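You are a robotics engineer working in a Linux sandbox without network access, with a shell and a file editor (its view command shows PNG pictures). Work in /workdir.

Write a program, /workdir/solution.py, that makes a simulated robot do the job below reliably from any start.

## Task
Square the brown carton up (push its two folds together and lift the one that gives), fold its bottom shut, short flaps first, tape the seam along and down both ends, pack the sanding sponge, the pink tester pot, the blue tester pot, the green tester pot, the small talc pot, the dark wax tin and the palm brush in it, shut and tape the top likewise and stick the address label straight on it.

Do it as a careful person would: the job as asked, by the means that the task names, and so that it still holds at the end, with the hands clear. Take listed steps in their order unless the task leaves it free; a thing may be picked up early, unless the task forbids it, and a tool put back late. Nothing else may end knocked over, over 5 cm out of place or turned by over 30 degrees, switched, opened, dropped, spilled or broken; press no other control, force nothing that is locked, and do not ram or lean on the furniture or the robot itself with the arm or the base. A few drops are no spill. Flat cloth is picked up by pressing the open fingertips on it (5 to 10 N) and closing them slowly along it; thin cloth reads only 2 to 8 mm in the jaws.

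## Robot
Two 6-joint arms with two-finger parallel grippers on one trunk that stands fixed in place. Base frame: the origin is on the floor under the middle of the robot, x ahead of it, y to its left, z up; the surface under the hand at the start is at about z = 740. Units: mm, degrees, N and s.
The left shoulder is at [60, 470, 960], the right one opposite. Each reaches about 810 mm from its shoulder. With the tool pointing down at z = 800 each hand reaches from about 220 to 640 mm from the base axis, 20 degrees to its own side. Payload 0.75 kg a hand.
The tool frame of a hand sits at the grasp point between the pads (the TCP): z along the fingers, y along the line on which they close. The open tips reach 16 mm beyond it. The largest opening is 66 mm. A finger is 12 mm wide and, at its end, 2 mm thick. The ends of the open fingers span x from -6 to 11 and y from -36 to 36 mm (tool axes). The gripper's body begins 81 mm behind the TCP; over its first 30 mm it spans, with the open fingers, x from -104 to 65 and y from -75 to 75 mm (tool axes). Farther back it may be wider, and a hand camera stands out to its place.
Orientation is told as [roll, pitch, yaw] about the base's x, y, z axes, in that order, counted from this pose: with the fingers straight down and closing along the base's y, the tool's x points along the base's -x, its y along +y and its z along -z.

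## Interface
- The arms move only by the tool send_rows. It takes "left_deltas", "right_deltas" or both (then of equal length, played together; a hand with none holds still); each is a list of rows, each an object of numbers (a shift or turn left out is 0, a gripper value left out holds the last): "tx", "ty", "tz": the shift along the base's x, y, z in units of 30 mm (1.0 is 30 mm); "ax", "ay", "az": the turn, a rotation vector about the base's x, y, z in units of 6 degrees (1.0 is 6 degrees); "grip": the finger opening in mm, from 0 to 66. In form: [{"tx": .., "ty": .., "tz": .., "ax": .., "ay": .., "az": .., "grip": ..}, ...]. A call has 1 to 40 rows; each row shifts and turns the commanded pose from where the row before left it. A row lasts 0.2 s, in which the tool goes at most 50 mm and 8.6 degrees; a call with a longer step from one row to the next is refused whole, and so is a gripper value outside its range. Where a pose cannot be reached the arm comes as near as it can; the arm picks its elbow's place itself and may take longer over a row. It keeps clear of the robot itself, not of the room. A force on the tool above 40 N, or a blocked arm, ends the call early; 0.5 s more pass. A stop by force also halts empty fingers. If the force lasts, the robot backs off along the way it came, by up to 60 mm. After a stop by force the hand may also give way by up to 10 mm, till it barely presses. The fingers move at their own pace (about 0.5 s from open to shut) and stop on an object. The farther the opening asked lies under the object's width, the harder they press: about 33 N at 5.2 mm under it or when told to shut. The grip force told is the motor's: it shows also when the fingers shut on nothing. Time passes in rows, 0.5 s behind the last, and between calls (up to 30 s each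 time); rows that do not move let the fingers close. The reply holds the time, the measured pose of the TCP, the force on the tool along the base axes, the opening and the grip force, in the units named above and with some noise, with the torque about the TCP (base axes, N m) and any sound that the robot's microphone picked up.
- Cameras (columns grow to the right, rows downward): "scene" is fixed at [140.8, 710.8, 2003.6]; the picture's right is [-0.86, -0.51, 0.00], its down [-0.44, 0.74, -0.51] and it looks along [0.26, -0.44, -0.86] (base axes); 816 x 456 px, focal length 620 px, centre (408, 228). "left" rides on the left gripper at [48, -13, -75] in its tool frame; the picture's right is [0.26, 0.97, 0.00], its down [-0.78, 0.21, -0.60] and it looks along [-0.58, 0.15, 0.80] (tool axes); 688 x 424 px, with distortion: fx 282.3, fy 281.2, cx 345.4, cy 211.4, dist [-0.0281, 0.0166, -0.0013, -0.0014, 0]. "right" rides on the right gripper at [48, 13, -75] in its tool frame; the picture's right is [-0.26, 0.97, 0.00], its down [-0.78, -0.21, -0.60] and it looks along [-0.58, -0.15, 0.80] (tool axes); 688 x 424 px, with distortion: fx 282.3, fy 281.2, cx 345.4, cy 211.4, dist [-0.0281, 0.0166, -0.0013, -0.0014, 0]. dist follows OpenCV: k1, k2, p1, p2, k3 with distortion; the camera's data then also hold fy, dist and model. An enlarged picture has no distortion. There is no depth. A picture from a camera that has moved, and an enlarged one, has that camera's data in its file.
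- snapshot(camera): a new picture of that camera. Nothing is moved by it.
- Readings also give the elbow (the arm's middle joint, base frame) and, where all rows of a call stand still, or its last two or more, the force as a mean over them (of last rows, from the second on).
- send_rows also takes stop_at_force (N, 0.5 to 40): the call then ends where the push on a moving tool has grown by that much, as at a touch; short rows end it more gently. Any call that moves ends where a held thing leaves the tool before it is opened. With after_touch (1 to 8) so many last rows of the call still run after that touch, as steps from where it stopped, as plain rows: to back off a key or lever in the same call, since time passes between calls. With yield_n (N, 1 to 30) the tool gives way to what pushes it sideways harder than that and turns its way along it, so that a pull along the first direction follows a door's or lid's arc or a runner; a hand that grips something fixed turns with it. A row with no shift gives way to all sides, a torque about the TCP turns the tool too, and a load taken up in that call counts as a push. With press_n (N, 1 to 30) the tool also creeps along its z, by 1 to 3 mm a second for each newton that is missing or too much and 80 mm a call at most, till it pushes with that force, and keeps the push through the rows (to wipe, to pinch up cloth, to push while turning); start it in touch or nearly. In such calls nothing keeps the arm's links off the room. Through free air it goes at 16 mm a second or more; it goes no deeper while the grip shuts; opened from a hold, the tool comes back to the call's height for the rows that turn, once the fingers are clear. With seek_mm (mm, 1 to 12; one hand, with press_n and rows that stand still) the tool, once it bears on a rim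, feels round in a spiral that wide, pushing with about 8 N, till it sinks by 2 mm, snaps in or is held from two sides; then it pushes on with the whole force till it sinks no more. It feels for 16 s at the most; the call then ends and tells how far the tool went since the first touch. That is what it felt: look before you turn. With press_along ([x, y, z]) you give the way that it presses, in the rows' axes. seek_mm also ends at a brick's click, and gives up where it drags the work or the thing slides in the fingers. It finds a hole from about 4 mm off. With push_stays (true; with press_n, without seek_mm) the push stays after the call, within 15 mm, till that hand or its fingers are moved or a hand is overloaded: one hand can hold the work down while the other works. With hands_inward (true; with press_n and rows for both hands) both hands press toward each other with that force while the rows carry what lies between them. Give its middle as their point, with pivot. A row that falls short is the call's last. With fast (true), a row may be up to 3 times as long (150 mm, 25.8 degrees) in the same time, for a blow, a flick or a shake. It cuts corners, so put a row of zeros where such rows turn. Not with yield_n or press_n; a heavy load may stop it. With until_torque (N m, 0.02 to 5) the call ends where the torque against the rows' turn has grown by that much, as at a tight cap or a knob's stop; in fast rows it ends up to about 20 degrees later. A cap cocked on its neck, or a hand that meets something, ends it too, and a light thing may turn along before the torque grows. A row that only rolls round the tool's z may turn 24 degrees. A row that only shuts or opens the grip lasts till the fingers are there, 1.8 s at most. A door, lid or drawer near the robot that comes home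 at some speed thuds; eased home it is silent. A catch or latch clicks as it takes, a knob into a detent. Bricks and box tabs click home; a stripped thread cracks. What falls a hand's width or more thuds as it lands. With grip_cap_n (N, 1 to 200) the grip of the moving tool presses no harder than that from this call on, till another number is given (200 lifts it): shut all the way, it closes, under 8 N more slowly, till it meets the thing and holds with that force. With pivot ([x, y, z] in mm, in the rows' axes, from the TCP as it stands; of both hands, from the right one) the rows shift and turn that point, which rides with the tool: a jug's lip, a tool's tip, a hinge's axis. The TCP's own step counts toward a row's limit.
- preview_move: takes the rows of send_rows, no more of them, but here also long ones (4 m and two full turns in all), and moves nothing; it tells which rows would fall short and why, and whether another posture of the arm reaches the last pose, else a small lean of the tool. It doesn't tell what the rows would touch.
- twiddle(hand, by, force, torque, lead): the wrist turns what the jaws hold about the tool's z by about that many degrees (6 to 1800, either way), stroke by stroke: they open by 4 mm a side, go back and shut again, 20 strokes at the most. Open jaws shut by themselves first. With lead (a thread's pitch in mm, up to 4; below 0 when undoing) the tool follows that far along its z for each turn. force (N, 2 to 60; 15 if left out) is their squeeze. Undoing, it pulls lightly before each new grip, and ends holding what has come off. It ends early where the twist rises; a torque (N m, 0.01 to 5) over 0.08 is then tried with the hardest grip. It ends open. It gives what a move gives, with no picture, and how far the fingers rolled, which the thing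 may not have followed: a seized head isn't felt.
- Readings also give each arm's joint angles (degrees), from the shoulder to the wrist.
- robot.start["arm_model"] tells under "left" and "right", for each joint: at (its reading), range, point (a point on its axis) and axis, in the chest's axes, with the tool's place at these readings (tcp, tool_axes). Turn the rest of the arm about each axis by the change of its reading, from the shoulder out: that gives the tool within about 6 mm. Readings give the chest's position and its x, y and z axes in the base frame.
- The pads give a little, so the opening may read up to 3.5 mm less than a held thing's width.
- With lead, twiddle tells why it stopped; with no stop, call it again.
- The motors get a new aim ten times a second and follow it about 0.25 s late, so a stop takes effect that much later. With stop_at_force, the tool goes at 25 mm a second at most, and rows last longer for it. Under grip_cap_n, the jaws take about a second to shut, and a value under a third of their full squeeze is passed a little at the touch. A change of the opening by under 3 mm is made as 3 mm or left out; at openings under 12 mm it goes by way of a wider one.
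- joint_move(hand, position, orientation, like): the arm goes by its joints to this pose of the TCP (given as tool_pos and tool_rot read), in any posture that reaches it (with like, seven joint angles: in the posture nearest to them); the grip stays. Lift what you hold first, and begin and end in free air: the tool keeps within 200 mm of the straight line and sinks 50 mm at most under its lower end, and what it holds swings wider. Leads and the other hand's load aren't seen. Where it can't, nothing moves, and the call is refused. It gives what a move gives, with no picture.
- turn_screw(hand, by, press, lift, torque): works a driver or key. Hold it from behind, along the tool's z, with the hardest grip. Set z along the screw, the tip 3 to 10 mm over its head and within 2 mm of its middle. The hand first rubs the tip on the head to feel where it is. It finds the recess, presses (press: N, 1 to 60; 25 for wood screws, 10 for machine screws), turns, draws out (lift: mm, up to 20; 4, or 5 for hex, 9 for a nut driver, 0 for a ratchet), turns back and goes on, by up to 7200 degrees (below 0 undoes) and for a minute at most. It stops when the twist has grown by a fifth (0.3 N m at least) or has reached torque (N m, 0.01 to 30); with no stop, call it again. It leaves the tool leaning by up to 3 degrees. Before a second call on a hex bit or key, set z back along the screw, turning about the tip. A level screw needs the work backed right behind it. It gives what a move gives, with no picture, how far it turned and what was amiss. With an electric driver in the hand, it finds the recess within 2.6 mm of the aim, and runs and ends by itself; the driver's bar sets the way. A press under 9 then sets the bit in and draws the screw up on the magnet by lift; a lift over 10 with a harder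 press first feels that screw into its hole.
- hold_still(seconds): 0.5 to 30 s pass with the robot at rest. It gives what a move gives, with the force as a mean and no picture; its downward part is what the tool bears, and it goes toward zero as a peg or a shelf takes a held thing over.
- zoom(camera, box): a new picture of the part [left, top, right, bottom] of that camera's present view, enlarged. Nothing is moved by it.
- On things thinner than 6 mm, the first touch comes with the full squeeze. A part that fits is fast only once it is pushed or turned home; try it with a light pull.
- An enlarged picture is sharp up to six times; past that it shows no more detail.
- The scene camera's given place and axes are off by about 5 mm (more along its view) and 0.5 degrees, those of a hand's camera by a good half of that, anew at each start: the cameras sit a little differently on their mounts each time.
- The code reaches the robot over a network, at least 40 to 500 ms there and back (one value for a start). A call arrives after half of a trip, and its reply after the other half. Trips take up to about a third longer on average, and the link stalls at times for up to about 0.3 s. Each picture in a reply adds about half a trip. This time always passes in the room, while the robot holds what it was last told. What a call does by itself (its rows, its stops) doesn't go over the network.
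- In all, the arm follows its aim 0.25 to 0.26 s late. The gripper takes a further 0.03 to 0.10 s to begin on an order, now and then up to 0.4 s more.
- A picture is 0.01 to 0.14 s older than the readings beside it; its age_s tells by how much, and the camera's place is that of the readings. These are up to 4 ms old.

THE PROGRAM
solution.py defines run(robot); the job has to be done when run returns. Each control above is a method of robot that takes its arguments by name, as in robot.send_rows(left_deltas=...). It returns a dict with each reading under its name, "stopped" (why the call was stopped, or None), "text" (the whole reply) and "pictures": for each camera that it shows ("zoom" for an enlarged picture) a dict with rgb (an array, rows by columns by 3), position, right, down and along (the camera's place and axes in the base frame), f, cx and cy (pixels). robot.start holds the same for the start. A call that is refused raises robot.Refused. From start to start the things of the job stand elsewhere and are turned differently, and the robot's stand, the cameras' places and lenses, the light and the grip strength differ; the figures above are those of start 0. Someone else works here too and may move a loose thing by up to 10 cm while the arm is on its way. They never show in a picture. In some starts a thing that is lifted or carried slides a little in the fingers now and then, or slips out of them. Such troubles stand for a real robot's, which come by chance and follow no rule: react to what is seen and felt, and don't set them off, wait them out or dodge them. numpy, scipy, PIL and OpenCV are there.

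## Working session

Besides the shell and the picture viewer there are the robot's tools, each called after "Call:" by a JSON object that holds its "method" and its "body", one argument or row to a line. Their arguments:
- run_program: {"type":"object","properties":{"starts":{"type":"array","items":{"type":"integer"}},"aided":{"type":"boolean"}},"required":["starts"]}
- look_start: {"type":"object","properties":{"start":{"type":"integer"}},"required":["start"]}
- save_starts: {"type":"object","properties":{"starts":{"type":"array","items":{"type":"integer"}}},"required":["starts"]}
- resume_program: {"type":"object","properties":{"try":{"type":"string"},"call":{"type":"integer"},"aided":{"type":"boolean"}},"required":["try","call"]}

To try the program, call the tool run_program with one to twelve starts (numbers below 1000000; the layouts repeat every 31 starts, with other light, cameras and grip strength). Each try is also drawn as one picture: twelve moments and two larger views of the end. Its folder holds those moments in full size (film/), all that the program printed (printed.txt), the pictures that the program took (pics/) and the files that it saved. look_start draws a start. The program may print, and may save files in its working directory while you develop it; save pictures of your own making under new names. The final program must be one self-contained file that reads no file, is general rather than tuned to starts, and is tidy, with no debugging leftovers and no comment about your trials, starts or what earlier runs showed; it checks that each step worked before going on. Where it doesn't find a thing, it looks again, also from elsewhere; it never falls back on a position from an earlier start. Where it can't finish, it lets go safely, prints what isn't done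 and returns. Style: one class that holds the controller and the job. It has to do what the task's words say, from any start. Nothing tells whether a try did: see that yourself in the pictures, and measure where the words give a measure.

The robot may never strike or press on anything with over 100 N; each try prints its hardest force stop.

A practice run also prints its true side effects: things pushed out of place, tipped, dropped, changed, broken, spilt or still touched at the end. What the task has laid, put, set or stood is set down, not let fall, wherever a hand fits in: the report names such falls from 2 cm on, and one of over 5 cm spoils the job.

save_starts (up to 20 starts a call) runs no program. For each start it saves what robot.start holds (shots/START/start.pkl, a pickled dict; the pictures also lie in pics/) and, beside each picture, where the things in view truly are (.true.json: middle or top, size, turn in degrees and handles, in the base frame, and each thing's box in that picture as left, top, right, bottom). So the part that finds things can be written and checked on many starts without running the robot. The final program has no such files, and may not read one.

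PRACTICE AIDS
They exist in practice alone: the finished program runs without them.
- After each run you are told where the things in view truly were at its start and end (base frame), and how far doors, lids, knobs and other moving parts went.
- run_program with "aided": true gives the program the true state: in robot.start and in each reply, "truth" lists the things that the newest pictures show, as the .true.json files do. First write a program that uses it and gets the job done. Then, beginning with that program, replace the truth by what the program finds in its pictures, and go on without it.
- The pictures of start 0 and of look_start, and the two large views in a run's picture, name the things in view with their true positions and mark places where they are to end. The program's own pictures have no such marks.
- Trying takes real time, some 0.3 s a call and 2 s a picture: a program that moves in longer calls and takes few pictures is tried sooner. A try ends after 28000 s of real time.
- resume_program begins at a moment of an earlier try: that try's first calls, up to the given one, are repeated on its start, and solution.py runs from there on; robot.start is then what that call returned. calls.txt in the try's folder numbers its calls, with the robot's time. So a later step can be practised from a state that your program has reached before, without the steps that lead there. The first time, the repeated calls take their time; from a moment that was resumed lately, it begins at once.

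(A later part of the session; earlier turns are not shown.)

Call:
{"method": "run_program", "body": {
  "starts": [14,12,5,16],
  "aided": true
}}

```text
start 14: the program ran to its end; ended at 127 s after 85 calls; force stops 0; side effects: none; picture: runs/040_start14/film.png
truly, at the start (base frame, mm): brown carton middle [447.0, 155.0, 742.0], turned -90.0 degrees; sanding sponge middle [585.0, 355.0, 752.0], turned -87.0 degrees; brown carton inside top [397.0, 155.0, 828.0], turned -90.0 degrees; pink tester pot middle [331.0, 361.0, 762.0], turned -149.0 degrees; blue tester pot middle [501.0, 307.0, 762.0], turned -77.0 degrees; green tester pot middle [588.0, 443.0, 762.0], turned -101.0 degrees; small talc pot middle [295.0, 520.0, 762.0], turned 83.0 degrees; dark wax tin middle [504.0, 530.0, 753.0], turned 87.0 degrees; palm brush middle [416.0, 526.0, 761.0], turned -65.0 degrees; address label middle [522.0, -360.0, 815.0], turned -90.0 degrees; brown carton back bottom flap middle [348.0, -15.0, 752.0], turned to 0.0 degrees (shut 90.0, open 0.0); brown carton back wall middle [447.0, -15.0, 752.0], turned to 178.0 degrees (shut 90.0, open 0.0); brown carton front bottom flap middle [348.0, 155.0, 742.0], turned to 0.0 degrees (shut 90.0, open 0.0); brown carton left bottom flap middle [352.0, 190.0, 749.0], turned to 0.0 degrees (shut 90.0, open 0.0); brown carton left wall middle [447.0, 190.0, 749.0], turned to 2.0 degrees (shut 90.0, open 0.0); brown carton back top flap middle [546.0, -15.0, 752.0], turned to 0.0 degrees (shut 90.0, open 0.0)
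truly, at the end (base frame, mm): brown carton middle [454.0, 146.0, 742.0], turned -86.0 degrees; sanding sponge middle [585.0, 355.0, 752.0], turned -87.0 degrees; brown carton inside top [405.0, 142.0, 828.0], turned -86.0 degrees; pink tester pot middle [331.0, 361.0, 762.0], turned -149.0 degrees; blue tester pot middle [501.0, 307.0, 762.0], turned -77.0 degrees; green tester pot middle [588.0, 443.0, 762.0], turned -101.0 degrees; small talc pot middle [295.0, 520.0, 762.0], turned 83.0 degrees; dark wax tin middle [504.0, 530.0, 753.0], turned 87.0 degrees; palm brush middle [416.0, 526.0, 761.0], turned -65.0 degrees; address label middle [522.0, -360.0, 815.0], turned -90.0 degrees; red tape gun middle [461.0, -226.0, 769.0], turned 2.0 degrees; brown carton left wall middle [452.0, 181.0, 752.0], turned to 4.1 degrees (shut 90.0, open 0.0); brown carton right wall middle [469.0, -59.0, 748.0], turned to 4.1 degrees (shut 90.0, open 0.0); brown carton left bottom flap middle [357.0, 174.0, 752.0], turned to 0.0 degrees (shut 90.0, open 0.0); brown carton right bottom flap middle [375.0, -65.0, 748.0], turned to -0.0 degrees (shut 90.0, open 0.0); brown carton back wall middle [467.0, -23.0, 758.0], turned to 175.9 degrees (shut 90.0, open 0.0)
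truly, parts that move: brown carton back bottom flap turns from 90 (shut) to 0 (open) degrees: 0 at the start, 0 to 0 on the way, 0 at the end; brown carton back wall turns from 90 (shut) to 0 (open) degrees: 178 at the start, 159 to 178 on the way, 175.9 at the end; brown carton front bottom flap turns from 90 (shut) to 0 (open) degrees: 0 at the start, 0 to 0.1 on the way, 0.1 at the end; brown carton left bottom flap turns from 90 (shut) to 0 (open) degrees: 0 at the start, 0 to 0 on the way, 0 at the end; brown carton left wall turns from 90 (shut) to 0 (open) degrees: 2 at the start, 2 to 21 on the way, 4.1 at the end; brown carton back top flap turns from 90 (shut) to 0 (open) degrees: 0 at the start, 0 to 0 on the way, 0 at the end; brown carton right wall turns from 90 (shut) to 0 (open) degrees: 21 at the start, 2 to 21 on the way, 4.1 at the end; brown carton right bottom flap turns from 90 (shut) to 0 (open) degrees: -0 at the start, -0 to -0 on the way, -0 at the end
('x', 17, 'y', 5) z 743 741 d 418: [12,15] 2 z3/18 d417 [16,15] 2 z3/19 d416 [20,15] 2 z3/21 d416 [20,30] 2 z3/35 d415 [20,45] 2 z3/50 d413 [24,45] 2 z3/52 d412 [28,45] 21 z3/58 d406
('y', 16, 'y', 10) z 742 741 d 411: [12,15] 7 z2/19 d409
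('y', 10, 'y', 16) z 741 741 d 412: [12,15] 9 z1/19 d410
('y', 10, 'y', 10) z 741 741 d 412: [12,15] 9 z2/21 d410
('x', 7, 'y', 10) z 741 750 d 417: [12,15] 9 z2/30 d415

start 12: the program ran to its end; ended at 100 s after 86 calls; force stops 1, the hardest at 40 N; side effects: kit gun was pushed out of place; picture: runs/040_start12/film.png
truly, at the start (base frame, mm): brown carton middle [433.0, 139.0, 742.0], turned -85.0 degrees; sanding sponge middle [560.0, 380.0, 752.0], turned 173.0 degrees; brown carton inside top [383.0, 135.0, 828.0], turned -85.0 degrees; pink tester pot middle [340.0, 325.0, 762.0], turned 87.0 degrees; blue tester pot middle [443.0, 321.0, 762.0], turned -118.0 degrees; green tester pot middle [536.0, 543.0, 762.0], turned -21.0 degrees; small talc pot middle [281.0, 511.0, 762.0], turned -17.0 degrees; dark wax tin middle [385.0, 425.0, 753.0], turned -113.0 degrees; palm brush middle [412.0, 512.0, 761.0], turned 154.0 degrees; address label middle [544.0, -362.0, 815.0], turned -90.0 degrees; brown carton back bottom flap middle [348.0, -38.0, 752.0], turned to 0.0 degrees (shut 90.0, open 0.0); brown carton front bottom flap middle [334.0, 131.0, 742.0], turned to 0.0 degrees (shut 90.0, open 0.0); brown carton left bottom flap middle [335.0, 166.0, 749.0], turned to 0.0 degrees (shut 90.0, open 0.0); brown carton back wall middle [447.0, -30.0, 752.0], turned to 178.0 degrees (shut 90.0, open 0.0); brown carton left wall middle [430.0, 174.0, 749.0], turned to 2.0 degrees (shut 90.0, open 0.0); brown carton back top flap middle [545.0, -22.0, 752.0], turned to 0.0 degrees (shut 90.0, open 0.0)
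truly, at the end (base frame, mm): brown carton middle [420.0, 78.0, 742.0], turned -69.0 degrees; sanding sponge middle [560.0, 380.0, 752.0], turned 173.0 degrees; brown carton inside top [374.0, 59.0, 828.0], turned -69.0 degrees; pink tester pot middle [340.0, 325.0, 762.0], turned 87.0 degrees; blue tester pot middle [468.0, 388.0, 762.0], turned -117.0 degrees; green tester pot middle [536.0, 543.0, 762.0], turned -21.0 degrees; small talc pot middle [281.0, 511.0, 762.0], turned -17.0 degrees; dark wax tin middle [385.0, 425.0, 753.0], turned -113.0 degrees; palm brush middle [412.0, 512.0, 761.0], turned 154.0 degrees; address label middle [544.0, -362.0, 815.0], turned -90.0 degrees; red tape gun middle [510.0, -262.0, 769.0], turned 6.0 degrees; brown carton left wall middle [407.0, 110.0, 749.0], turned to 2.0 degrees (shut 90.0, open 0.0); brown carton back wall middle [482.0, -81.0, 752.0], turned to 178.0 degrees (shut 90.0, open 0.0); brown carton back bottom flap middle [390.0, -117.0, 751.0], turned to 0.3 degrees (shut 90.0, open 0.0); brown carton left bottom flap middle [319.0, 76.0, 749.0], turned to 0.1 degrees (shut 90.0, open 0.0); brown carton left top flap middle [496.0, 145.0, 749.0], turned to 0.1 degrees (shut 90.0, open 0.0)
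truly, parts that move: brown carton back bottom flap turns from 90 (shut) to 0 (open) degrees: 0 at the start, 0 to 0.3 on the way, 0.3 at the end; brown carton front bottom flap turns from 90 (shut) to 0 (open) degrees: 0 at the start, 0 to 0.1 on the way, 0.1 at the end; brown carton left bottom flap turns from 90 (shut) to 0 (open) degrees: 0 at the start, 0 to 0.1 on the way, 0.1 at the end; brown carton back wall turns from 90 (shut) to 0 (open) degrees: 178 at the start, 178 to 178 on the way, 178 at the end; brown carton left wall turns from 90 (shut) to 0 (open) degrees: 2 at the start, 2 to 2 on the way, 2 at the end; brown carton back top flap turns from 90 (shut) to 0 (open) degrees: 0 at the start, 0 to 0 on the way, 0 at the end; brown carton right bottom flap turns from 90 (shut) to 0 (open) degrees: -0 at the start, -0 to -0 on the way, -0 at the end; brown carton right wall turns from 90 (shut) to 0 (open) degrees: 2 at the start, 2 to 2 on the way, 2 at the end
  !! stopped 23.1 stopped in row 2 (right hand): the arm was blocked (hand on something outside); the commanded pose is now the 
('y', 16, 'y', 10) z 739 743 d 418: [12,15] 2 z-1/21 d417 [16,15] 2 z-1/22 d417 [20,15] 2 z-1/24 d417 [20,30] 2 z-1/38 d416 [20,45] 2 z-1/54 d414 [24,45] 2 z-1/56 d413 [28,45] 2 z-1/56 d414
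('y', 10, 'y', 16) z 740 772 d 386: [12,15] 2 z2/59 d372
('y', 10, 'y', 10) z 740 754 d 389: [12,15] 2 z2/38 d374
('x', 7, 'y', 10) z 740 755 d 384: [12,15] 2 z3/38 d366
('x', 17, 'y', 5) z 740 758 d 383: [12,15] 2 z4/40 d365

start 5: the program ran to its end; ended at 128 s after 124 calls; force stops 0; side effects: none; picture: runs/040_start5/film.png
truly, at the start (base frame, mm): brown carton middle [424.0, 143.0, 742.0], turned -92.0 degrees; sanding sponge middle [595.0, 347.0, 752.0], turned -90.0 degrees; brown carton inside top [374.0, 145.0, 828.0], turned -92.0 degrees; pink tester pot middle [493.0, 406.0, 762.0], turned -105.0 degrees; blue tester pot middle [562.0, 497.0, 762.0], turned -78.0 degrees; green tester pot middle [485.0, 318.0, 762.0], turned -160.0 degrees; small talc pot middle [320.0, 479.0, 762.0], turned 58.0 degrees; dark wax tin middle [414.0, 490.0, 753.0], turned -8.0 degrees; palm brush middle [312.0, 332.0, 761.0], turned -15.0 degrees; address label middle [497.0, -366.0, 815.0], turned -90.0 degrees; brown carton back bottom flap middle [320.0, -24.0, 752.0], turned to 0.0 degrees (shut 90.0, open 0.0); brown carton front bottom flap middle [325.0, 146.0, 742.0], turned to 0.0 degrees (shut 90.0, open 0.0); brown carton back wall middle [419.0, -26.0, 752.0], turned to 178.0 degrees (shut 90.0, open 0.0); brown carton left bottom flap middle [330.0, 181.0, 749.0], turned to 0.0 degrees (shut 90.0, open 0.0); brown carton left wall middle [425.0, 179.0, 749.0], turned to 2.0 degrees (shut 90.0, open 0.0); cross rail middle [462.0, 624.0, 746.0], turned 0.0 degrees
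truly, at the end (base frame, mm): brown carton middle [386.0, 105.0, 742.0], turned -75.0 degrees; sanding sponge middle [595.0, 347.0, 752.0], turned -90.0 degrees; brown carton inside top [338.0, 91.0, 828.0], turned -75.0 degrees; pink tester pot middle [493.0, 406.0, 762.0], turned -105.0 degrees; blue tester pot middle [562.0, 497.0, 762.0], turned -78.0 degrees; green tester pot middle [485.0, 318.0, 762.0], turned -160.0 degrees; small talc pot middle [320.0, 479.0, 762.0], turned 58.0 degrees; dark wax tin middle [414.0, 490.0, 753.0], turned -8.0 degrees; palm brush middle [312.0, 332.0, 761.0], turned -15.0 degrees; address label middle [497.0, -366.0, 815.0], turned -90.0 degrees; red tape gun middle [462.0, -231.0, 769.0], turned 0.0 degrees; brown carton back bottom flap middle [336.0, -85.0, 751.0], turned to 0.2 degrees (shut 90.0, open 0.0); brown carton back wall middle [431.0, -59.0, 752.0], turned to 178.0 degrees (shut 90.0, open 0.0); brown carton left wall middle [377.0, 138.0, 749.0], turned to 2.0 degrees (shut 90.0, open 0.0); brown carton left top flap middle [468.0, 164.0, 748.0], turned to 0.2 degrees (shut 90.0, open 0.0); brown carton left bottom flap middle [285.0, 113.0, 749.0], turned to 0.0 degrees (shut 90.0, open 0.0)
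truly, parts that move: brown carton back bottom flap turns from 90 (shut) to 0 (open) degrees: 0 at the start, 0 to 0.4 on the way, 0.2 at the end; brown carton front bottom flap turns from 90 (shut) to 0 (open) degrees: 0 at the start, 0 to 0.3 on the way, 0.2 at the end; brown carton back wall turns from 90 (shut) to 0 (open) degrees: 178 at the start, 172.8 to 178 on the way, 178 at the end; brown carton left bottom flap turns from 90 (shut) to 0 (open) degrees: 0 at the start, 0 to 0.1 on the way, 0 at the end; brown carton left wall turns from 90 (shut) to 0 (open) degrees: 2 at the start, 2 to 7.2 on the way, 2 at the end; brown carton left top flap turns from 90 (shut) to 0 (open) degrees: 0.2 at the start, 0.2 to 0.2 on the way, 0.2 at the end
('y', 10, 'y', 16) z 741 739 d 419: [12,15] 2 z1/14 d419 [16,15] 2 z1/15 d419 [20,15] 2 z1/15 d419 [20,30] 2 z1/32 d417 [20,45] 2 z1/49 d416 [24,45] 2 z1/50 d415 [28,45] 2 z1/51 d416
('y', 10, 'y', 10) z 741 739 d 422: [12,15] 2 z1/14 d422 [16,15] 2 z1/15 d422 [20,15] 2 z1/15 d422 [20,30] 2 z1/32 d420 [20,45] 2 z1/48 d419 [24,45] 2 z1/50 d418 [28,45] 2 z1/50 d418
  !! stopped 46.7 stopped in row 1 (left hand): the arm was blocked (hand on something outside); the commanded pose is now the m
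  !! stopped 73.8 stopped in row 3 (left hand): the arm was blocked (hand on something outside); the commanded pose is now the m
('x', 7, 'y', 10) z 741 738 d 429: [12,15] 2 z1/11 d429 [16,15] 2 z1/12 d429 [20,15] 2 z1/13 d429 [20,30] 2 z1/29 d428 [20,45] 2 z1/47 d426 [24,45] 2 z1/47 d426 [28,45] 2 z1/48 d426
('x', 17, 'y', 5) z 742 739 d 431: [12,15] 2 z2/14 d429 [16,15] 2 z2/15 d430 [20,15] 7 z2/16 d429
  !! stopped 122.4 stopped in row 3 (right hand): the arm was blocked (hand on something outside); the commanded pose is now the 
('y', 16, 'y', 10) z 742 739 d 421: [12,15] 2 z1/15 d421 [16,15] 2 z1/15 d420 [20,15] 2 z2/16 d420 [20,30] 2 z2/34 d419 [20,45] 2 z2/50 d417 [24,45] 2 z1/51 d417 [28,45] 2 z1/53 d416

start 16: the program ran to its end; ended at 115 s after 74 calls; force stops 0; side effects: kit gun was pushed out of place; picture: runs/040_start16/film.png
truly, at the start (base frame, mm): brown carton middle [456.0, 33.0, 742.0], turned -88.0 degrees; sanding sponge middle [590.0, 295.0, 752.0], turned -109.0 degrees; brown carton inside top [406.0, 32.0, 828.0], turned -88.0 degrees; pink tester pot middle [330.0, 295.0, 762.0], turned 137.0 degrees; blue tester pot middle [445.0, 258.0, 762.0], turned -99.0 degrees; green tester pot middle [500.0, 363.0, 762.0], turned 119.0 degrees; small talc pot middle [324.0, 440.0, 762.0], turned -150.0 degrees; dark wax tin middle [413.0, 348.0, 753.0], turned -162.0 degrees; palm brush middle [593.0, 203.0, 761.0], turned -32.0 degrees; address label middle [519.0, -465.0, 815.0], turned -90.0 degrees; brown carton back bottom flap middle [362.0, -140.0, 752.0], turned to 0.0 degrees (shut 90.0, open 0.0); brown carton front bottom flap middle [357.0, 30.0, 742.0], turned to 0.0 degrees (shut 90.0, open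 0.0); brown carton left bottom flap middle [360.0, 65.0, 749.0], turned to 0.0 degrees (shut 90.0, open 0.0); brown carton back wall middle [461.0, -137.0, 752.0], turned to 178.0 degrees (shut 90.0, open 0.0); brown carton left wall middle [455.0, 68.0, 749.0], turned to 2.0 degrees (shut 90.0, open 0.0); brown carton back top flap middle [560.0, -134.0, 752.0], turned to 0.0 degrees (shut 90.0, open 0.0)
truly, at the end (base frame, mm): brown carton middle [444.0, -18.0, 742.0], turned -80.0 degrees; sanding sponge middle [590.0, 295.0, 752.0], turned -109.0 degrees; pink tester pot middle [330.0, 295.0, 762.0], turned 137.0 degrees; blue tester pot middle [445.0, 258.0, 762.0], turned -99.0 degrees; green tester pot middle [500.0, 363.0, 762.0], turned 119.0 degrees; small talc pot middle [324.0, 440.0, 762.0], turned -150.0 degrees; dark wax tin middle [413.0, 348.0, 753.0], turned -162.0 degrees; palm brush middle [593.0, 203.0, 761.0], turned -32.0 degrees; address label middle [519.0, -465.0, 815.0], turned -90.0 degrees; red tape gun middle [496.0, -365.0, 769.0], turned 6.0 degrees; brown carton left wall middle [438.0, 16.0, 749.0], turned to 2.0 degrees (shut 90.0, open 0.0); brown carton left bottom flap middle [345.0, 1.0, 749.0], turned to 0.0 degrees (shut 90.0, open 0.0); brown carton right wall middle [478.0, -221.0, 745.0], turned to 2.0 degrees (shut 90.0, open 0.0); brown carton right bottom flap middle [384.0, -236.0, 745.0], turned to -0.0 degrees (shut 90.0, open 0.0); label feeder middle [545.0, -465.0, 777.0], turned -90.0 degrees; brown carton front bottom flap middle [346.0, -34.0, 742.0], turned to 0.1 degrees (shut 90.0, open 0.0)
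truly, parts that move: brown carton back bottom flap turns from 90 (shut) to 0 (open) degrees: 0 at the start, 0 to 0 on the way, 0 at the end; brown carton front bottom flap turns from 90 (shut) to 0 (open) degrees: 0 at the start, 0 to 0.1 on the way, 0.1 at the end; brown carton left bottom flap turns from 90 (shut) to 0 (open) degrees: 0 at the start, 0 to 0 on the way, 0 at the end; brown carton back wall turns from 90 (shut) to 0 (open) degrees: 178 at the start, 178 to 178 on the way, 178 at the end; brown carton left wall turns from 90 (shut) to 0 (open) degrees: 2 at the start, 2 to 2 on the way, 2 at the end; brown carton back top flap turns from 90 (shut) to 0 (open) degrees: 0 at the start, 0 to 0 on the way, 0 at the end; brown carton left top flap turns from 90 (shut) to 0 (open) degrees: 0 at the start, 0 to 0 on the way, 0 at the end; brown carton right wall turns from 90 (shut) to 0 (open) degrees: 2 at the start, 2 to 2 on the way, 2 at the end
('x', 7, 'y', 10) z 742 751 d 388: [12,15] 2 z4/36 d369
('x', 17, 'y', 5) z 742 756 d 389: [12,15] 2 z4/39 d376
('y', 16, 'y', 10) z 742 756 d 398: [12,15] 2 z2/40 d387
('y', 10, 'y', 16) z 742 759 d 400: [12,15] 2 z2/41 d389
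('y', 10, 'y', 10) z 742 756 d 401: [12,15] 2 z2/39 d390
```

```bash
cd /workdir && ls && wc -l src/* dev/* && cat src/a_geometry.py src/b_poses.py
```

```text
dev
pics
runs
shots
solution.py
src
start0
tmp
  172 src/a_geometry.py
   74 src/b_poses.py
  176 src/m_motion.py
  129 src/p_fold.py
    1 dev/L.py
   61 dev/aid.py
   26 dev/an1.py
   32 dev/an2.py
   13 dev/cal1.py
   56 dev/cal2.py
   22 dev/e.py
   28 dev/e1.py
   18 dev/fake.py
   39 dev/kin.py
   29 dev/lay.py
   62 dev/lib0.py
  167 dev/lib1.py
    2 dev/mk.sh
   21 dev/mont.py
   85 dev/ops.py
   14 dev/ortho.py
   51 dev/sq.py
 1278 total
"""Squares up a flat carton, tapes its bottom, packs it, tapes its top and labels it.

Units are mm, degrees and N, in the base frame. A hand's pose is (fingertip position, axes).
The carton's frame lies in its middle: u along the seam, v across it, w from bottom to top.
"""
import cv2
import numpy as np
from scipy.spatial.transform import Rotation

EX, EY, EZ = np.eye(3)
HANDS = ("left", "right")
SIDE = {"left": -1.0, "right": 1.0}
OTHER = {"left": "right", "right": "left"}
DOWN = np.diag([-1.0, 1.0, -1.0])
TABLE = 740.0

# The arms: sizes, joint ranges, and how the soft joints sag, stick and give (degrees, N m/rad).
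SHOULDER = {"left": np.array([60.0, 470.0, 960.0]), "right": np.array([60.0, -470.0, 960.0])}
UPPER_ARM, FOREARM, HAND, TIP, CRANK = 305.9, 300.0, 216.0, 16.0, 11.25
LOWEST = np.array([-175.0, -104.0, 20.0, -175.0, -105.0, -175.0])
HIGHEST = np.array([175.0, 70.0, 178.0, 175.0, 126.0, 175.0])
SAG = np.array([0.0, -0.9, -0.55, 0.0, 0.13, 0.05])
PLAY = np.array([0.11, 0.66, 0.44, 0.2, 0.24, 0.26])
STIFFNESS = np.array([80.0, 235.0, 280.0, 60.0, 200.0, 40.0])


def cos_sin(degrees):
    return np.cos(np.radians(degrees)), np.sin(np.radians(degrees))


def norm(vector):
    return float(np.linalg.norm(vector))


def unit(vector):
    return np.asarray(vector, float) / norm(vector)


def wrap(degrees, period=360.0):
    return (degrees + period / 2) % period - period / 2


def turn(vector):
    """The rotation with this rotation vector (degrees)."""
    return cv2.Rodrigues(np.radians(np.asarray(vector, float)))[0]


def turn_vector(rotation):
    return np.degrees(Rotation.from_matrix(rotation).as_rotvec())


def about_y(degrees):
    c, s = cos_sin(degrees)
    return np.array([[c, 0, s], [0, 1, 0], [-s, 0, c]])


def about_z(degrees):
    c, s = cos_sin(degrees)
    return np.array([[c, -s, 0], [s, c, 0], [0, 0, 1]])


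def heading(degrees):
    return np.array([*cos_sin(degrees), 0.0])


def bearing(vector):
    return float(np.degrees(np.arctan2(vector[1], vector[0])))


def at_height(point, z):
    return np.array([point[0], point[1], z], float)


def axes(z, x):
    """Axes whose z is given and whose x is as near to the given one as can be."""
    z = unit(z)
    x = unit(x - z * (x @ z))
    return np.column_stack([x, np.cross(z, x), z])


def leaning(toward, degrees):
    """Fingers that point down and, by so many degrees, toward a level direction."""
    c, s = cos_sin(degrees)
    return -EZ * c + toward * s


def shifted(pose, by):
    return (pose[0] + by, *pose[1:])


def backed(pose, distance):
    return shifted(pose, -pose[1][:, 2] * distance)


def chain(hand, q):
    """Fingertip, tool axes, elbow, wrist and the six joint axes at the angles q."""
    s = SIDE[hand]
    base = about_z(s * q[0])
    elbow = SHOULDER[hand] + base @ about_y(q[1] + CRANK)[:, 2] * UPPER_ARM
    forearm = base @ about_y(q[1] + q[2])
    wrist = elbow + forearm[:, 2] * FOREARM
    rolled = forearm @ about_z(s * q[3])
    tool = rolled @ about_y(q[4]) @ about_z(s * q[5])
    joints = np.array([s * EZ, base[:, 1], base[:, 1], s * forearm[:, 2], rolled[:, 1], s * tool[:, 2]])
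    return wrist + tool[:, 2] * HAND, tool, elbow, wrist, joints


def forward(hand, q):
    return chain(hand, q)[:2]


def joint_torques(hand, q, force, point=None):
    """What the joints bear (N m) when the tool pushes with this force at its tip or at a point."""
    tip, _, elbow, wrist, joints = chain(hand, q)
    levers = (tip if point is None else point) - np.array([SHOULDER[hand]] * 2 + [elbow] + [wrist] * 3)
    return np.sum(joints * np.cross(levers, force), axis=1) / 1000


def postures(hand, pose):
    """The two sets of joint angles for a pose; out of reach, those of the stretched arm."""
    s = SIDE[hand]
    wrist = pose[0] - pose[1][:, 2] * HAND - SHOULDER[hand]
    swivel = bearing(wrist)
    bend = np.arccos(np.clip((wrist @ wrist - UPPER_ARM**2 - FOREARM**2) / (2 * UPPER_ARM * FOREARM), -1, 0.995))
    lift = np.arctan2(norm(wrist[:2]), wrist[2]) - np.arctan2(FOREARM * np.sin(bend), UPPER_ARM + FOREARM * np.cos(bend))
    lift, bend = np.degrees(lift), np.degrees(bend)
    rest = (about_z(swivel) @ about_y(lift + bend)).T @ pose[1]
    pitch = np.degrees(np.arccos(np.clip(rest[2, 2], -1, 1)))
    roll, spin = bearing(rest[:, 2]), bearing([-rest[2, 0], rest[2, 1]])
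    arm = [s * swivel, lift - CRANK, bend + CRANK]
    return [np.array(arm + [s * roll, pitch, s * spin]),
            np.array(arm + [wrap(s * roll + 180), -pitch, wrap(s * spin + 180)])]


def inverse(hand, pose, near):
    """The joint angles for a pose that lie nearest to the given ones."""
    both = postures(hand, pose)
    for q in both:
        q[[3, 5]] = near[[3, 5]] + wrap(q[[3, 5]] - near[[3, 5]])
    return min(both, key=lambda q: np.abs(q - near).sum())


def margin(q):
    """Degrees to the nearest end of a joint's range."""
    return float(np.minimum(q - LOWEST, HIGHEST - q).min())


def reach(hand, pose):
    return max(margin(q) for q in postures(hand, pose))


def between(a, b, share):
    """The pose (with its force) part of the way from a to b."""
    return (a[0] + (b[0] - a[0]) * share, turn(turn_vector(b[1] @ a[1].T) * share) @ a[1], a[2] + (b[2] - a[2]) * share)


def margin_along(hand, q, poses):
    """The least margin on the straight way through poses, begun at the angles q."""
    least = margin(q)
    for a, b in zip(poses, poses[1:]):
        for share in (0.25, 0.5, 0.75, 1.0):
            q = inverse(hand, between((*a[:2], 0.0), (*b[:2], 0.0), share), q)
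            least = min(least, margin(q))
    return least


def row_between(a, b):
    """The row that takes the command from one fingertip pose to another."""
    shift = ((b[0] - b[1][:, 2] * TIP) - (a[0] - a[1][:, 2] * TIP)) / 30
    spin = turn_vector(b[1] @ a[1].T) / 6
    return np.concatenate([shift, spin])



# The carton: half its length and width, its flaps, and the height of its rim bottom up and upright.
HALF_LENGTH, HALF_WIDTH, HALF_HEIGHT, FLAP = 120.0, 85.0, 55.5, 85.0
RIM_INVERTED, RIM_UPRIGHT = 936.5, 854.5

# Balls that cover a hand (x, y, z from the fingertip, radius), and the robot's deck as a block.
HAND_BALLS = np.array([(0, -33, -6, 6), (0, 33, -6, 6), (0, -38, -40, 13), (0, 38, -40, 13), (0, -40, -75, 20), (0, 40, -75, 20),
                       (0, -55, -112, 22), (0, 55, -112, 22), (0, 0, -115, 28), (52, 0, -100, 24), (-72, 0, -138, 32),
                       (0, 0, -165, 45), (0, 0, -216, 45)], float)
DECK = (np.array([-135.0, 0.0, 593.0]), np.eye(3), np.array([300.0, 800.0, 300.0]))


def arm_balls(hand, q, carried=()):
    """Centres and radii of balls that cover forearm, hand and what it carries."""
    tip, tool, elbow, wrist, _ = chain(hand, q)
    balls = np.vstack([HAND_BALLS, *carried])
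    forearm = [wrist + (elbow - wrist) * share for share in (0.2, 0.4, 0.6, 0.8, 1.0)]
    return np.vstack([tip + balls[:, :3] @ tool.T, forearm]), np.concatenate([balls[:, 3], [40.0] * 5])


def block_distance(points, block):
    centre, frame, half = block
    beyond = np.abs((points - centre) @ frame) - half
    return np.linalg.norm(np.maximum(beyond, 0), axis=1) + np.minimum(beyond.max(axis=1), 0)


def level_axes(yaw):
    return heading(yaw), heading(yaw + 90)


def tilted(along, across, lean_along, lean_across, camera):
    """Axes of a hand whose jaws close across, with its body leant along and across by so many degrees."""
    upright = axes(leaning(-along, lean_along), camera * along)
    return turn(np.cross(EZ, across) * lean_across) @ upright


def stand_grip(centre, yaw, tipped, tilt=32.0, splay=0.0, back=0.0, depth=36.0):
    """Both hands on the short flaps that face the robot, the lying carton being tipped up so far."""
    u, v = level_axes(yaw)
    body = turn(-u * tipped)
    fingers = leaning(v, 90 - tilt)
    poses = {}
    for hand in HANDS:
        flap = about_z(SIDE[hand] * splay)
        tip = SIDE[hand] * 122 * u - 52 * v + 5 * EZ + flap @ (-(FLAP - depth) * v - fingers * back)
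        poses[hand] = (centre + body @ tip, body @ flap @ axes(fingers, -EZ))
    return poses


def short_flap_grip(rim, yaw, hand, fold, lean, radius=50.0):
    """A hand that holds the short flap on its side from above, folded inward so far."""
    u, v = level_axes(yaw)
    flap = turn(-v * SIDE[hand] * fold)
    hinge = rim + SIDE[hand] * HALF_LENGTH * u - 3.5 * EZ
    return hinge + flap @ (EZ * radius + SIDE[hand] * 2 * u), flap @ axes(leaning(-v, lean), -v)


def on_flap(hinge, inward, fold, radius, off=5.0):
    """The point so far off the outer face of a flap."""
    c, s = cos_sin(fold)
    return hinge + inward * (radius * s - off * c) + EZ * (radius * c + off * s)


def by_finger(point, frame, outward, opening=66.0):
    """The pose at which the fingertip that lies toward outward is at the point."""
    across = frame[:, 1] * np.sign(frame[:, 1] @ outward)
    return point - across * opening / 2, frame


def gun_axes(travel, lean):
    """The tape gun on its roller, with its handle leant so far toward where it travels."""
    c, s = cos_sin(lean)
    return np.column_stack([-EZ * c - travel * s, -travel * c + EZ * s, np.cross(EZ, travel)])
```

```bash
cd /workdir && cat src/m_motion.py src/p_fold.py
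```

```text
class CartonPacker:
    """Controller and job."""

    def __init__(self, robot):
        self.robot = robot
        self.reading = robot.start
        self.offsets = {hand: np.zeros(6) for hand in HANDS}
        self.way = {hand: np.zeros(6) for hand in HANDS}
        self.load = {hand: None for hand in HANDS}
        self.carried = {hand: [] for hand in HANDS}
        self.blocks = {"deck": DECK, "table": (np.array([500.0, 0.0, 600.0]), np.eye(3), np.array([600.0, 900.0, 200.0]))}
        self.goal, self.force, self.aim = {}, {}, {}
        for hand in HANDS:
            self.adopt(hand)

    # ---- Readings and motion ----

    def read_angles(self, hand):
        tool = Rotation.from_euler("xyz", self.reading[hand + "_tool_rot"], degrees=True).as_matrix() @ DOWN
        tip = np.array(self.reading[hand + "_tool_pos"]) + tool[:, 2] * TIP
        told = np.delete(np.array(self.reading[hand + "_joint angles"], float), 2)
        exact = inverse(hand, (tip, tool), told)
        return exact if np.abs(exact - told).max() < 0.3 else told

    def angles(self, hand):
        return self.read_angles(hand) + self.offsets[hand]

    def pose(self, hand):
        return forward(hand, self.angles(hand))

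    def planned(self, hand):
        return forward(hand, self.goal[hand])

    def gap(self, hand):
        return self.reading[hand + "_finger_gap"]

    def command(self, hand):
        """The pose to ask for so that the soft arm comes to rest at its goal, pushing as wanted."""
        q = self.goal[hand]
        torque = joint_torques(hand, q, self.force[hand])
        if self.load[hand] is not None:
            weight, place = self.load[hand]
            tip, tool = forward(hand, q)
            torque += joint_torques(hand, q, EZ * weight, tip + tool @ place)
        return forward(hand, q - self.offsets[hand] + SAG + PLAY * self.way[hand] + np.degrees(torque / STIFFNESS))

    def adopt(self, hand):
        """Takes the place where the arm stands as its goal."""
        self.goal[hand], self.force[hand] = self.angles(hand), np.zeros(3)
        self.aim[hand] = self.command(hand)

    def send(self, rows, grips=None, **options):
        """Plays rows (six numbers each) for one hand or both; tells whether they ran through."""
        count = len(next(iter(rows.values())))
        for first in range(0, count, 40):
            deltas = {}
            for hand, own in rows.items():
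                part = [dict(zip(("tx", "ty", "tz", "ax", "ay", "az"), map(float, row))) for row in own[first:first + 40]]
                if grips and hand in grips and first == 0:
                    part[0]["grip"] = float(grips[hand])
                deltas[hand + "_deltas"] = part
            self.reading = self.robot.send_rows(**deltas, **options)
            if self.reading["stopped"]:
                for hand in rows:
                    self.adopt(hand)
                return False
        return True

    def follow(self, steps, grips=None, rest=0, **options):
        """Leads the arms through steps, each {hand: (joint angles, force)}."""
        hands = [hand for hand in HANDS if hand in steps[0]]
        rows = {hand: [] for hand in hands}
        for step in steps:
            new = {}
            for hand in hands:
                q, self.force[hand] = step[hand]
                self.way[hand] = np.clip(self.way[hand] + (q - self.goal[hand]) / 0.3, -1, 1)
                self.goal[hand] = q
                aim = self.command(hand)
                new[hand], self.aim[hand] = row_between(self.aim[hand], aim), aim
            parts = int(max(max(norm(row[:3]) / 1.6, norm(row[3:]) / 1.4) for row in new.values())) + 1
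            for hand in hands:
                rows[hand] += [new[hand] / parts] * parts
        for hand in hands:
            rows[hand] += [np.zeros(6)] * rest
        return self.send(rows, grips, **options)

    def move(self, *ways, step=25.0, grips=None, rest=0, **options):
        """Moves in straight lines through ways, each {hand: (tip, axes[, force to push with])}."""
        hands = [hand for hand in HANDS if any(hand in way for way in ways)]
        here = {hand: (*self.planned(hand), self.force[hand]) for hand in hands}
        q = {hand: self.goal[hand] for hand in hands}
        steps = []
        for way in ways:
            there = {hand: (*way[hand], np.zeros(3))[:3] if hand in way else here[hand] for hand in hands}
            count = max(max(norm(there[hand][0] - here[hand][0]) / step, norm(there[hand][2] - here[hand][2]) / 4,
                            norm(turn_vector(there[hand][1] @ here[hand][1].T)) / min(7.0, 2 + step / 5)) for hand in hands)
            count = int(count) + 1
            for k in range(1, count + 1):
                steps.append({})
                for hand in hands:
                    pose = between(here[hand], there[hand], k / count)
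                    q[hand] = inverse(hand, pose, q[hand])
                    steps[-1][hand] = (q[hand], pose[2])
            here = there
        return self.follow(steps, grips, rest, **options)

    def shift(self, step=25.0, **by):
        return self.move({hand: shifted(self.planned(hand), vector) for hand, vector in by.items()}, step=step)

    def settle(self, *hands, tries=2, within=2.0):
        """Takes out what free arms still miss their goals by."""
        for _ in range(tries):
            rows = {hand: row_between(self.pose(hand), self.planned(hand)) for hand in hands}
            rows = {hand: row for hand, row in rows.items()
                    if norm(self.pose(hand)[0] - self.planned(hand)[0]) > within or norm(row[3:]) * 6 > 1.0}
            if not rows:
                return
            parts = int(max(max(norm(row[:3]), norm(row[3:])) for row in rows.values())) + 1
            self.send({hand: [row / parts] * parts for hand, row in rows.items()})

    def grip(self, cap=200, **openings):
        self.send({hand: [np.zeros(6)] * 3 for hand in openings}, openings, grip_cap_n=cap)

    def touch(self, hand, direction, depth, force=7.0):
        """Feels its way along a direction; tells whether it met something."""
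        return not self.move({hand: shifted(self.planned(hand), direction * depth)}, step=4, stop_at_force=force)

    def glide(self, *targets, grips=None):
        """Takes the arms straight through their joints' space to each of these sets of angles."""
        here, steps = {hand: self.goal[hand] for hand in targets[0]}, []
        for there in targets:
            count = int(max(np.abs(there[hand] - here[hand]).max() for hand in there) / 6) + 1
            steps += [{hand: (here[hand] + (there[hand] - here[hand]) * k / count, np.zeros(3)) for hand in there}
                      for k in range(1, count + 1)]
            here = there
        return self.follow(steps, grips)

    def clearance(self, angles):
        """How far the arms, at these angles, keep from the things around and from each other."""
        balls = {hand: arm_balls(hand, angles.get(hand, self.goal[hand]), self.carried[hand]) for hand in HANDS}
        (left, left_radii), (right, right_radii) = balls.values()
        least = (np.linalg.norm(left[:, None] - right, axis=2) - left_radii[:, None] - right_radii).min()
        for hand in angles:
            centres, radii = balls[hand]
            least = min(least, *((block_distance(centres, block) - radii).min() for block in self.blocks.values()))
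        return least

    def swing(self, poses, grips=None, then=()):
        """Takes the hands through free air to poses, by a detour if need be, in postures that suit the ways to come."""
        start = {hand: self.goal[hand] for hand in poses}
        end = {}
        for hand, pose in poses.items():
            ahead = [pose] + [way[hand] for way in then if hand in way]
            end[hand] = min(postures(hand, pose),
                            key=lambda q: (-min(8, margin_along(hand, q, ahead)), np.abs(q - start[hand]).sum()))

        def aside(angles, lift, pull):
            moved = {}
            for hand, q in angles.items():
                tip, tool = forward(hand, q)
                home = unit(at_height(SHOULDER[hand] + 200 * EX - tip, 0) + EY * SIDE[OTHER[hand]])
                moved[hand] = np.clip(inverse(hand, (tip + lift * EZ + pull * home, tool), q), LOWEST + 2, HIGHEST - 2)
            return moved

        def room(route):
            return min(self.clearance({hand: a[hand] + (b[hand] - a[hand]) * share for hand in a})
                       for a, b in zip([start] + route, route) for share in np.linspace(0.1, 1, 10))

        wanted = min(20.0, self.clearance(start) - 3, self.clearance(end) - 3)
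        routes = [[end]] + [[aside(start, lift, pull), aside(end, lift, pull), end]
                            for lift, pull in ((50, 0), (50, 70), (110, 40), (20, 150), (110, 140), (180, 100), (180, 220))]
        route = next((route for route in routes if room(route) >= wanted), None) or max(routes, key=room)
        self.glide(*route, grips=grips)
        self.settle(*poses)

    # ---- Squaring up and standing ----

    def square_up(self, centre, yaw):
        """Pushes the two folds together, lifts the one that gives and bends the walls past square."""
        u, v = level_axes(yaw)
        line = at_height(centre, TABLE) - 30 * v
        frames = {"left": axes(leaning(u, 18), u), "right": axes(leaning(-u, 5), -v)}
        spots = {"left": line - 140 * u, "right": line + 308 * u}
        self.swing({hand: (spots[hand] + 100 * EZ, frames[hand]) for hand in HANDS}, dict.fromkeys(HANDS, 0))
        self.move({hand: (spots[hand] + 22 * EZ, frames[hand]) for hand in HANDS}, step=15)
        self.settle(*HANDS)
        folds = {}
        for hand, along in (("left", -124), ("right", 292)):
            self.touch(hand, -EZ, 40)
            folds[hand] = at_height(line + along * u, self.pose(hand)[0][2])

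        def push(force, angle=0, lean=(18, 0), slide=0, lift=0):
            c, s = cos_sin(angle)
            left = folds["left"] + u * slide
            right = folds["right"] + u * (170 * (c - 1) + slide) + EZ * 170 * s
            squeeze = unit(right - left) * force
            return {"left": (left, axes(leaning(u, lean[0]), u) @ about_z(lean[1]), squeeze),
                    "right": (right, frames["right"], EZ * lift - squeeze)}

        self.move(push(0), push(8), step=8, rest=2)
        for force in (12, 16, 20, 24, 27, 30, 33):
            self.move(push(force, lift=8), rest=4)
            self.rep(force)
            if self.pose("right")[0][2] - folds["right"][2] > 18:
                break
        self.move(push(14, 14), push(10, 22, slide=5), push(7, 35, (22, 0), 20), push(5, 50, (32, 90), 45), step=8)

        def bend(angle, levelled, lean):
            c, s = cos_sin(angle)
            tip = turn(v * np.degrees(np.arctan2(170 * s, 240 + 170 * c)) * levelled)
            left, right = tip @ (-240 * u), tip @ (170 * (c * u + s * EZ))
            middle = line + u * (110 - (left + right) @ u / 2)
            return {"left": (middle + left - 2 * u + 2 * EZ, axes(leaning(u, lean), -v), 2 * u),
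                    "right": (middle + right - 4 * EZ, axes(leaning(-u, 10), -v), -2 * u)}

        for args in ((60, .5, 35), (75, .8, 38), (90, 1, 40), (105, 1, 45), (120, 1, 50), (135, 1, 55)):
            self.move(bend(*args), step=10, rest=1)
        self.move(bend(135, 1, 55), rest=20); self.see('over')
        self.move(*(bend(*args) for args in ((120, .9, 55), (105, .6, 55), (95, .3, 55), (85, .1, 50), (75, 0, 50), (60, 0, 50))), step=10)
        self.shift(left=-30 * u + 5 * EZ, right=40 * u + 50 * EZ)
        self.shift(left=-20 * u + 130 * EZ, right=20 * u + 30 * EZ)

    def stand(self, centre, yaw, spot):
        """Takes the lying carton by the short flaps that face the robot and stands it on its other end."""
        ways = []
        for tipped in range(0, 91, 15):
            share = tipped / 90
            c, s = cos_sin(tipped)
            middle = at_height(centre + (spot - centre) * share, TABLE + 140 * s + 88 * c + 25)
            ways.append(stand_grip(middle, yaw + (-90 - yaw) * share, tipped, splay=20 * share))
        before, holding = stand_grip(centre, yaw, 0, back=65), stand_grip(centre, yaw, 0)
        above = {hand: shifted(pose, 50 * EZ) for hand, pose in stand_grip(centre, yaw, 0, 50, back=90).items()}
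        self.swing(above, dict.fromkeys(HANDS, 56), then=[before, holding, *ways])
        self.move(before)
        self.settle(*HANDS)
        self.move(holding, step=12)
        self.settle(*HANDS, tries=1)
        self.grip(left=0, right=0); self.see('held')
        self.move(*ways, step=15)
        self.settle(*HANDS)
        self.move({hand: shifted(self.planned(hand), -45 * EZ) for hand in HANDS}, step=4, stop_at_force=8)
        self.grip(left=30, right=30)
        middle = at_height(spot, 880)
        self.move(stand_grip(middle, -90, 90, 22, 5), stand_grip(middle, -90, 90, 7, 5, depth=-25), step=15, grips=dict.fromkeys(HANDS, 40))

    # ---- Folding ----

    def crease_and_carry(self, rim, yaw, spot, new_yaw):
        """Starts each short flap's crease with the other held, then takes the carton by them to a spot."""
        def hold(left, right, at=rim, turned=yaw, radius=50.0):
            return {"left": short_flap_grip(at, turned, "left", left, -14, radius),
                    "right": short_flap_grip(at, turned, "right", right, -22, radius)}

        self.swing(hold(-10, -10, radius=115), dict.fromkeys(HANDS, 56))
        self.move(hold(-3, -3), step=12)
        self.settle(*HANDS, tries=1)
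        self.grip(left=0, right=0); self.see('held')
        self.move(hold(15, -10), hold(35, -10), hold(15, -10), hold(-10, 15), hold(-10, 37), hold(-10, 18), step=10); self.see('creased')
        self.move(*(hold(-12, 18, rim + (spot - rim) * share + 6 * EZ, yaw + (new_yaw - yaw) * share) for share in np.linspace(0, 1, 7)), step=15)
        self.move(hold(-12, 40, spot, new_yaw), hold(-3, 20, spot, new_yaw), step=10)
        self.settle(*HANDS, tries=1)
        self.grip(left=40, right=40)
        self.move(hold(-3, 20, spot, new_yaw, 110), step=15)

    def shut(self, rim, yaw):
        """Folds the short flaps, then the long ones, and leaves the left hand on both across the seam."""
        u, v = level_axes(yaw)

        def shorts(fold, lift=0.0, radius=62.0):
            left = on_flap(rim - HALF_LENGTH * u + 55 * v + (lift - 3.5) * EZ, u, fold, radius, 8)
            right = on_flap(rim + HALF_LENGTH * u - 20 * v + (lift - 3.5) * EZ, -u, fold, radius, 8)
            return {"left": by_finger(left, tilted(-u, v, 15, -13, -1), -v), "right": (right, tilted(u, v, 5, -15, -1))}

        def near(fold, along, lean, radius=60.0, off=8.0):
            return {"right": (on_flap(rim - HALF_WIDTH * v + along * u, v, fold, radius, off), tilted(u, v, lean, -22, -1))}

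        def far(fold, lean, radius, opening, along=-58.0, off=3.0):
            point = on_flap(rim + HALF_WIDTH * v + along * u, -v, fold, radius, off)
            return {"left": by_finger(point, tilted(-u, v, 20, -lean, -1), v, opening)}

        self.swing(shorts(-20, 50), {"left": 66, "right": 0}, then=[shorts(100), far(35, 35, 55, 6)])
        self.move(shorts(-12), step=15)
        self.settle(*HANDS); self.see('ready')
        for fold in (10, 30, 50, 70, 90, 102):
            self.move(shorts(fold), step=8); self.see(fold)
        self.settle(*HANDS, tries=1); self.see('down'); self.rep('')
        tip = self.planned("left")[0]
        point = on_flap(rim - HALF_LENGTH * u + 55 * v - 3.5 * EZ, u, 100, 62, 8)
        for lean, inward in ((22, 4), (30, 14), (36, 24)):
            self.move({"left": by_finger(point - inward * v, tilted(-u, v, 15, -lean, -1), -v)}, step=6); self.see(('lock', lean))
        self.move(far(35, 35, 55, 66), step=8); self.see('up')
        self.move(far(35, 35, 55, 6), step=12, grips={"left": 0}, rest=2); self.see('gripped'); self.rep('')
        self.shift(right=110 * EZ + 10 * u)
        self.move(near(-10, 40, 20, 115, 20), near(0, 15, 25, off=25))
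        self.settle("right"); self.see('near')
        for fold, along in ((0, 15), (20, 15), (45, 25), (70, 40), (90, 50)):
            self.move(near(fold, along, 25, 60 - fold / 9, 8 - fold / 22), step=8); self.see(fold)
        self.move({"right": (*self.planned("right"), -10 * EZ)}, rest=2); self.see('pressed'); self.rep('')
        self.move(far(40, 30, 58, 66), step=12, grips={"left": 66}); self.see('opened')
        for fold, lean, radius in ((55, 15, 56), (72, 5, 54), (90, 0, 52)):
            self.move(far(fold, lean, radius, 66), step=8); self.see(fold)
        self.move({"left": (*self.planned("left"), -10 * EZ)}, rest=2)
        self.shift(right=80 * EZ + 30 * u - 40 * v); self.see('shut'); self.rep('')
```

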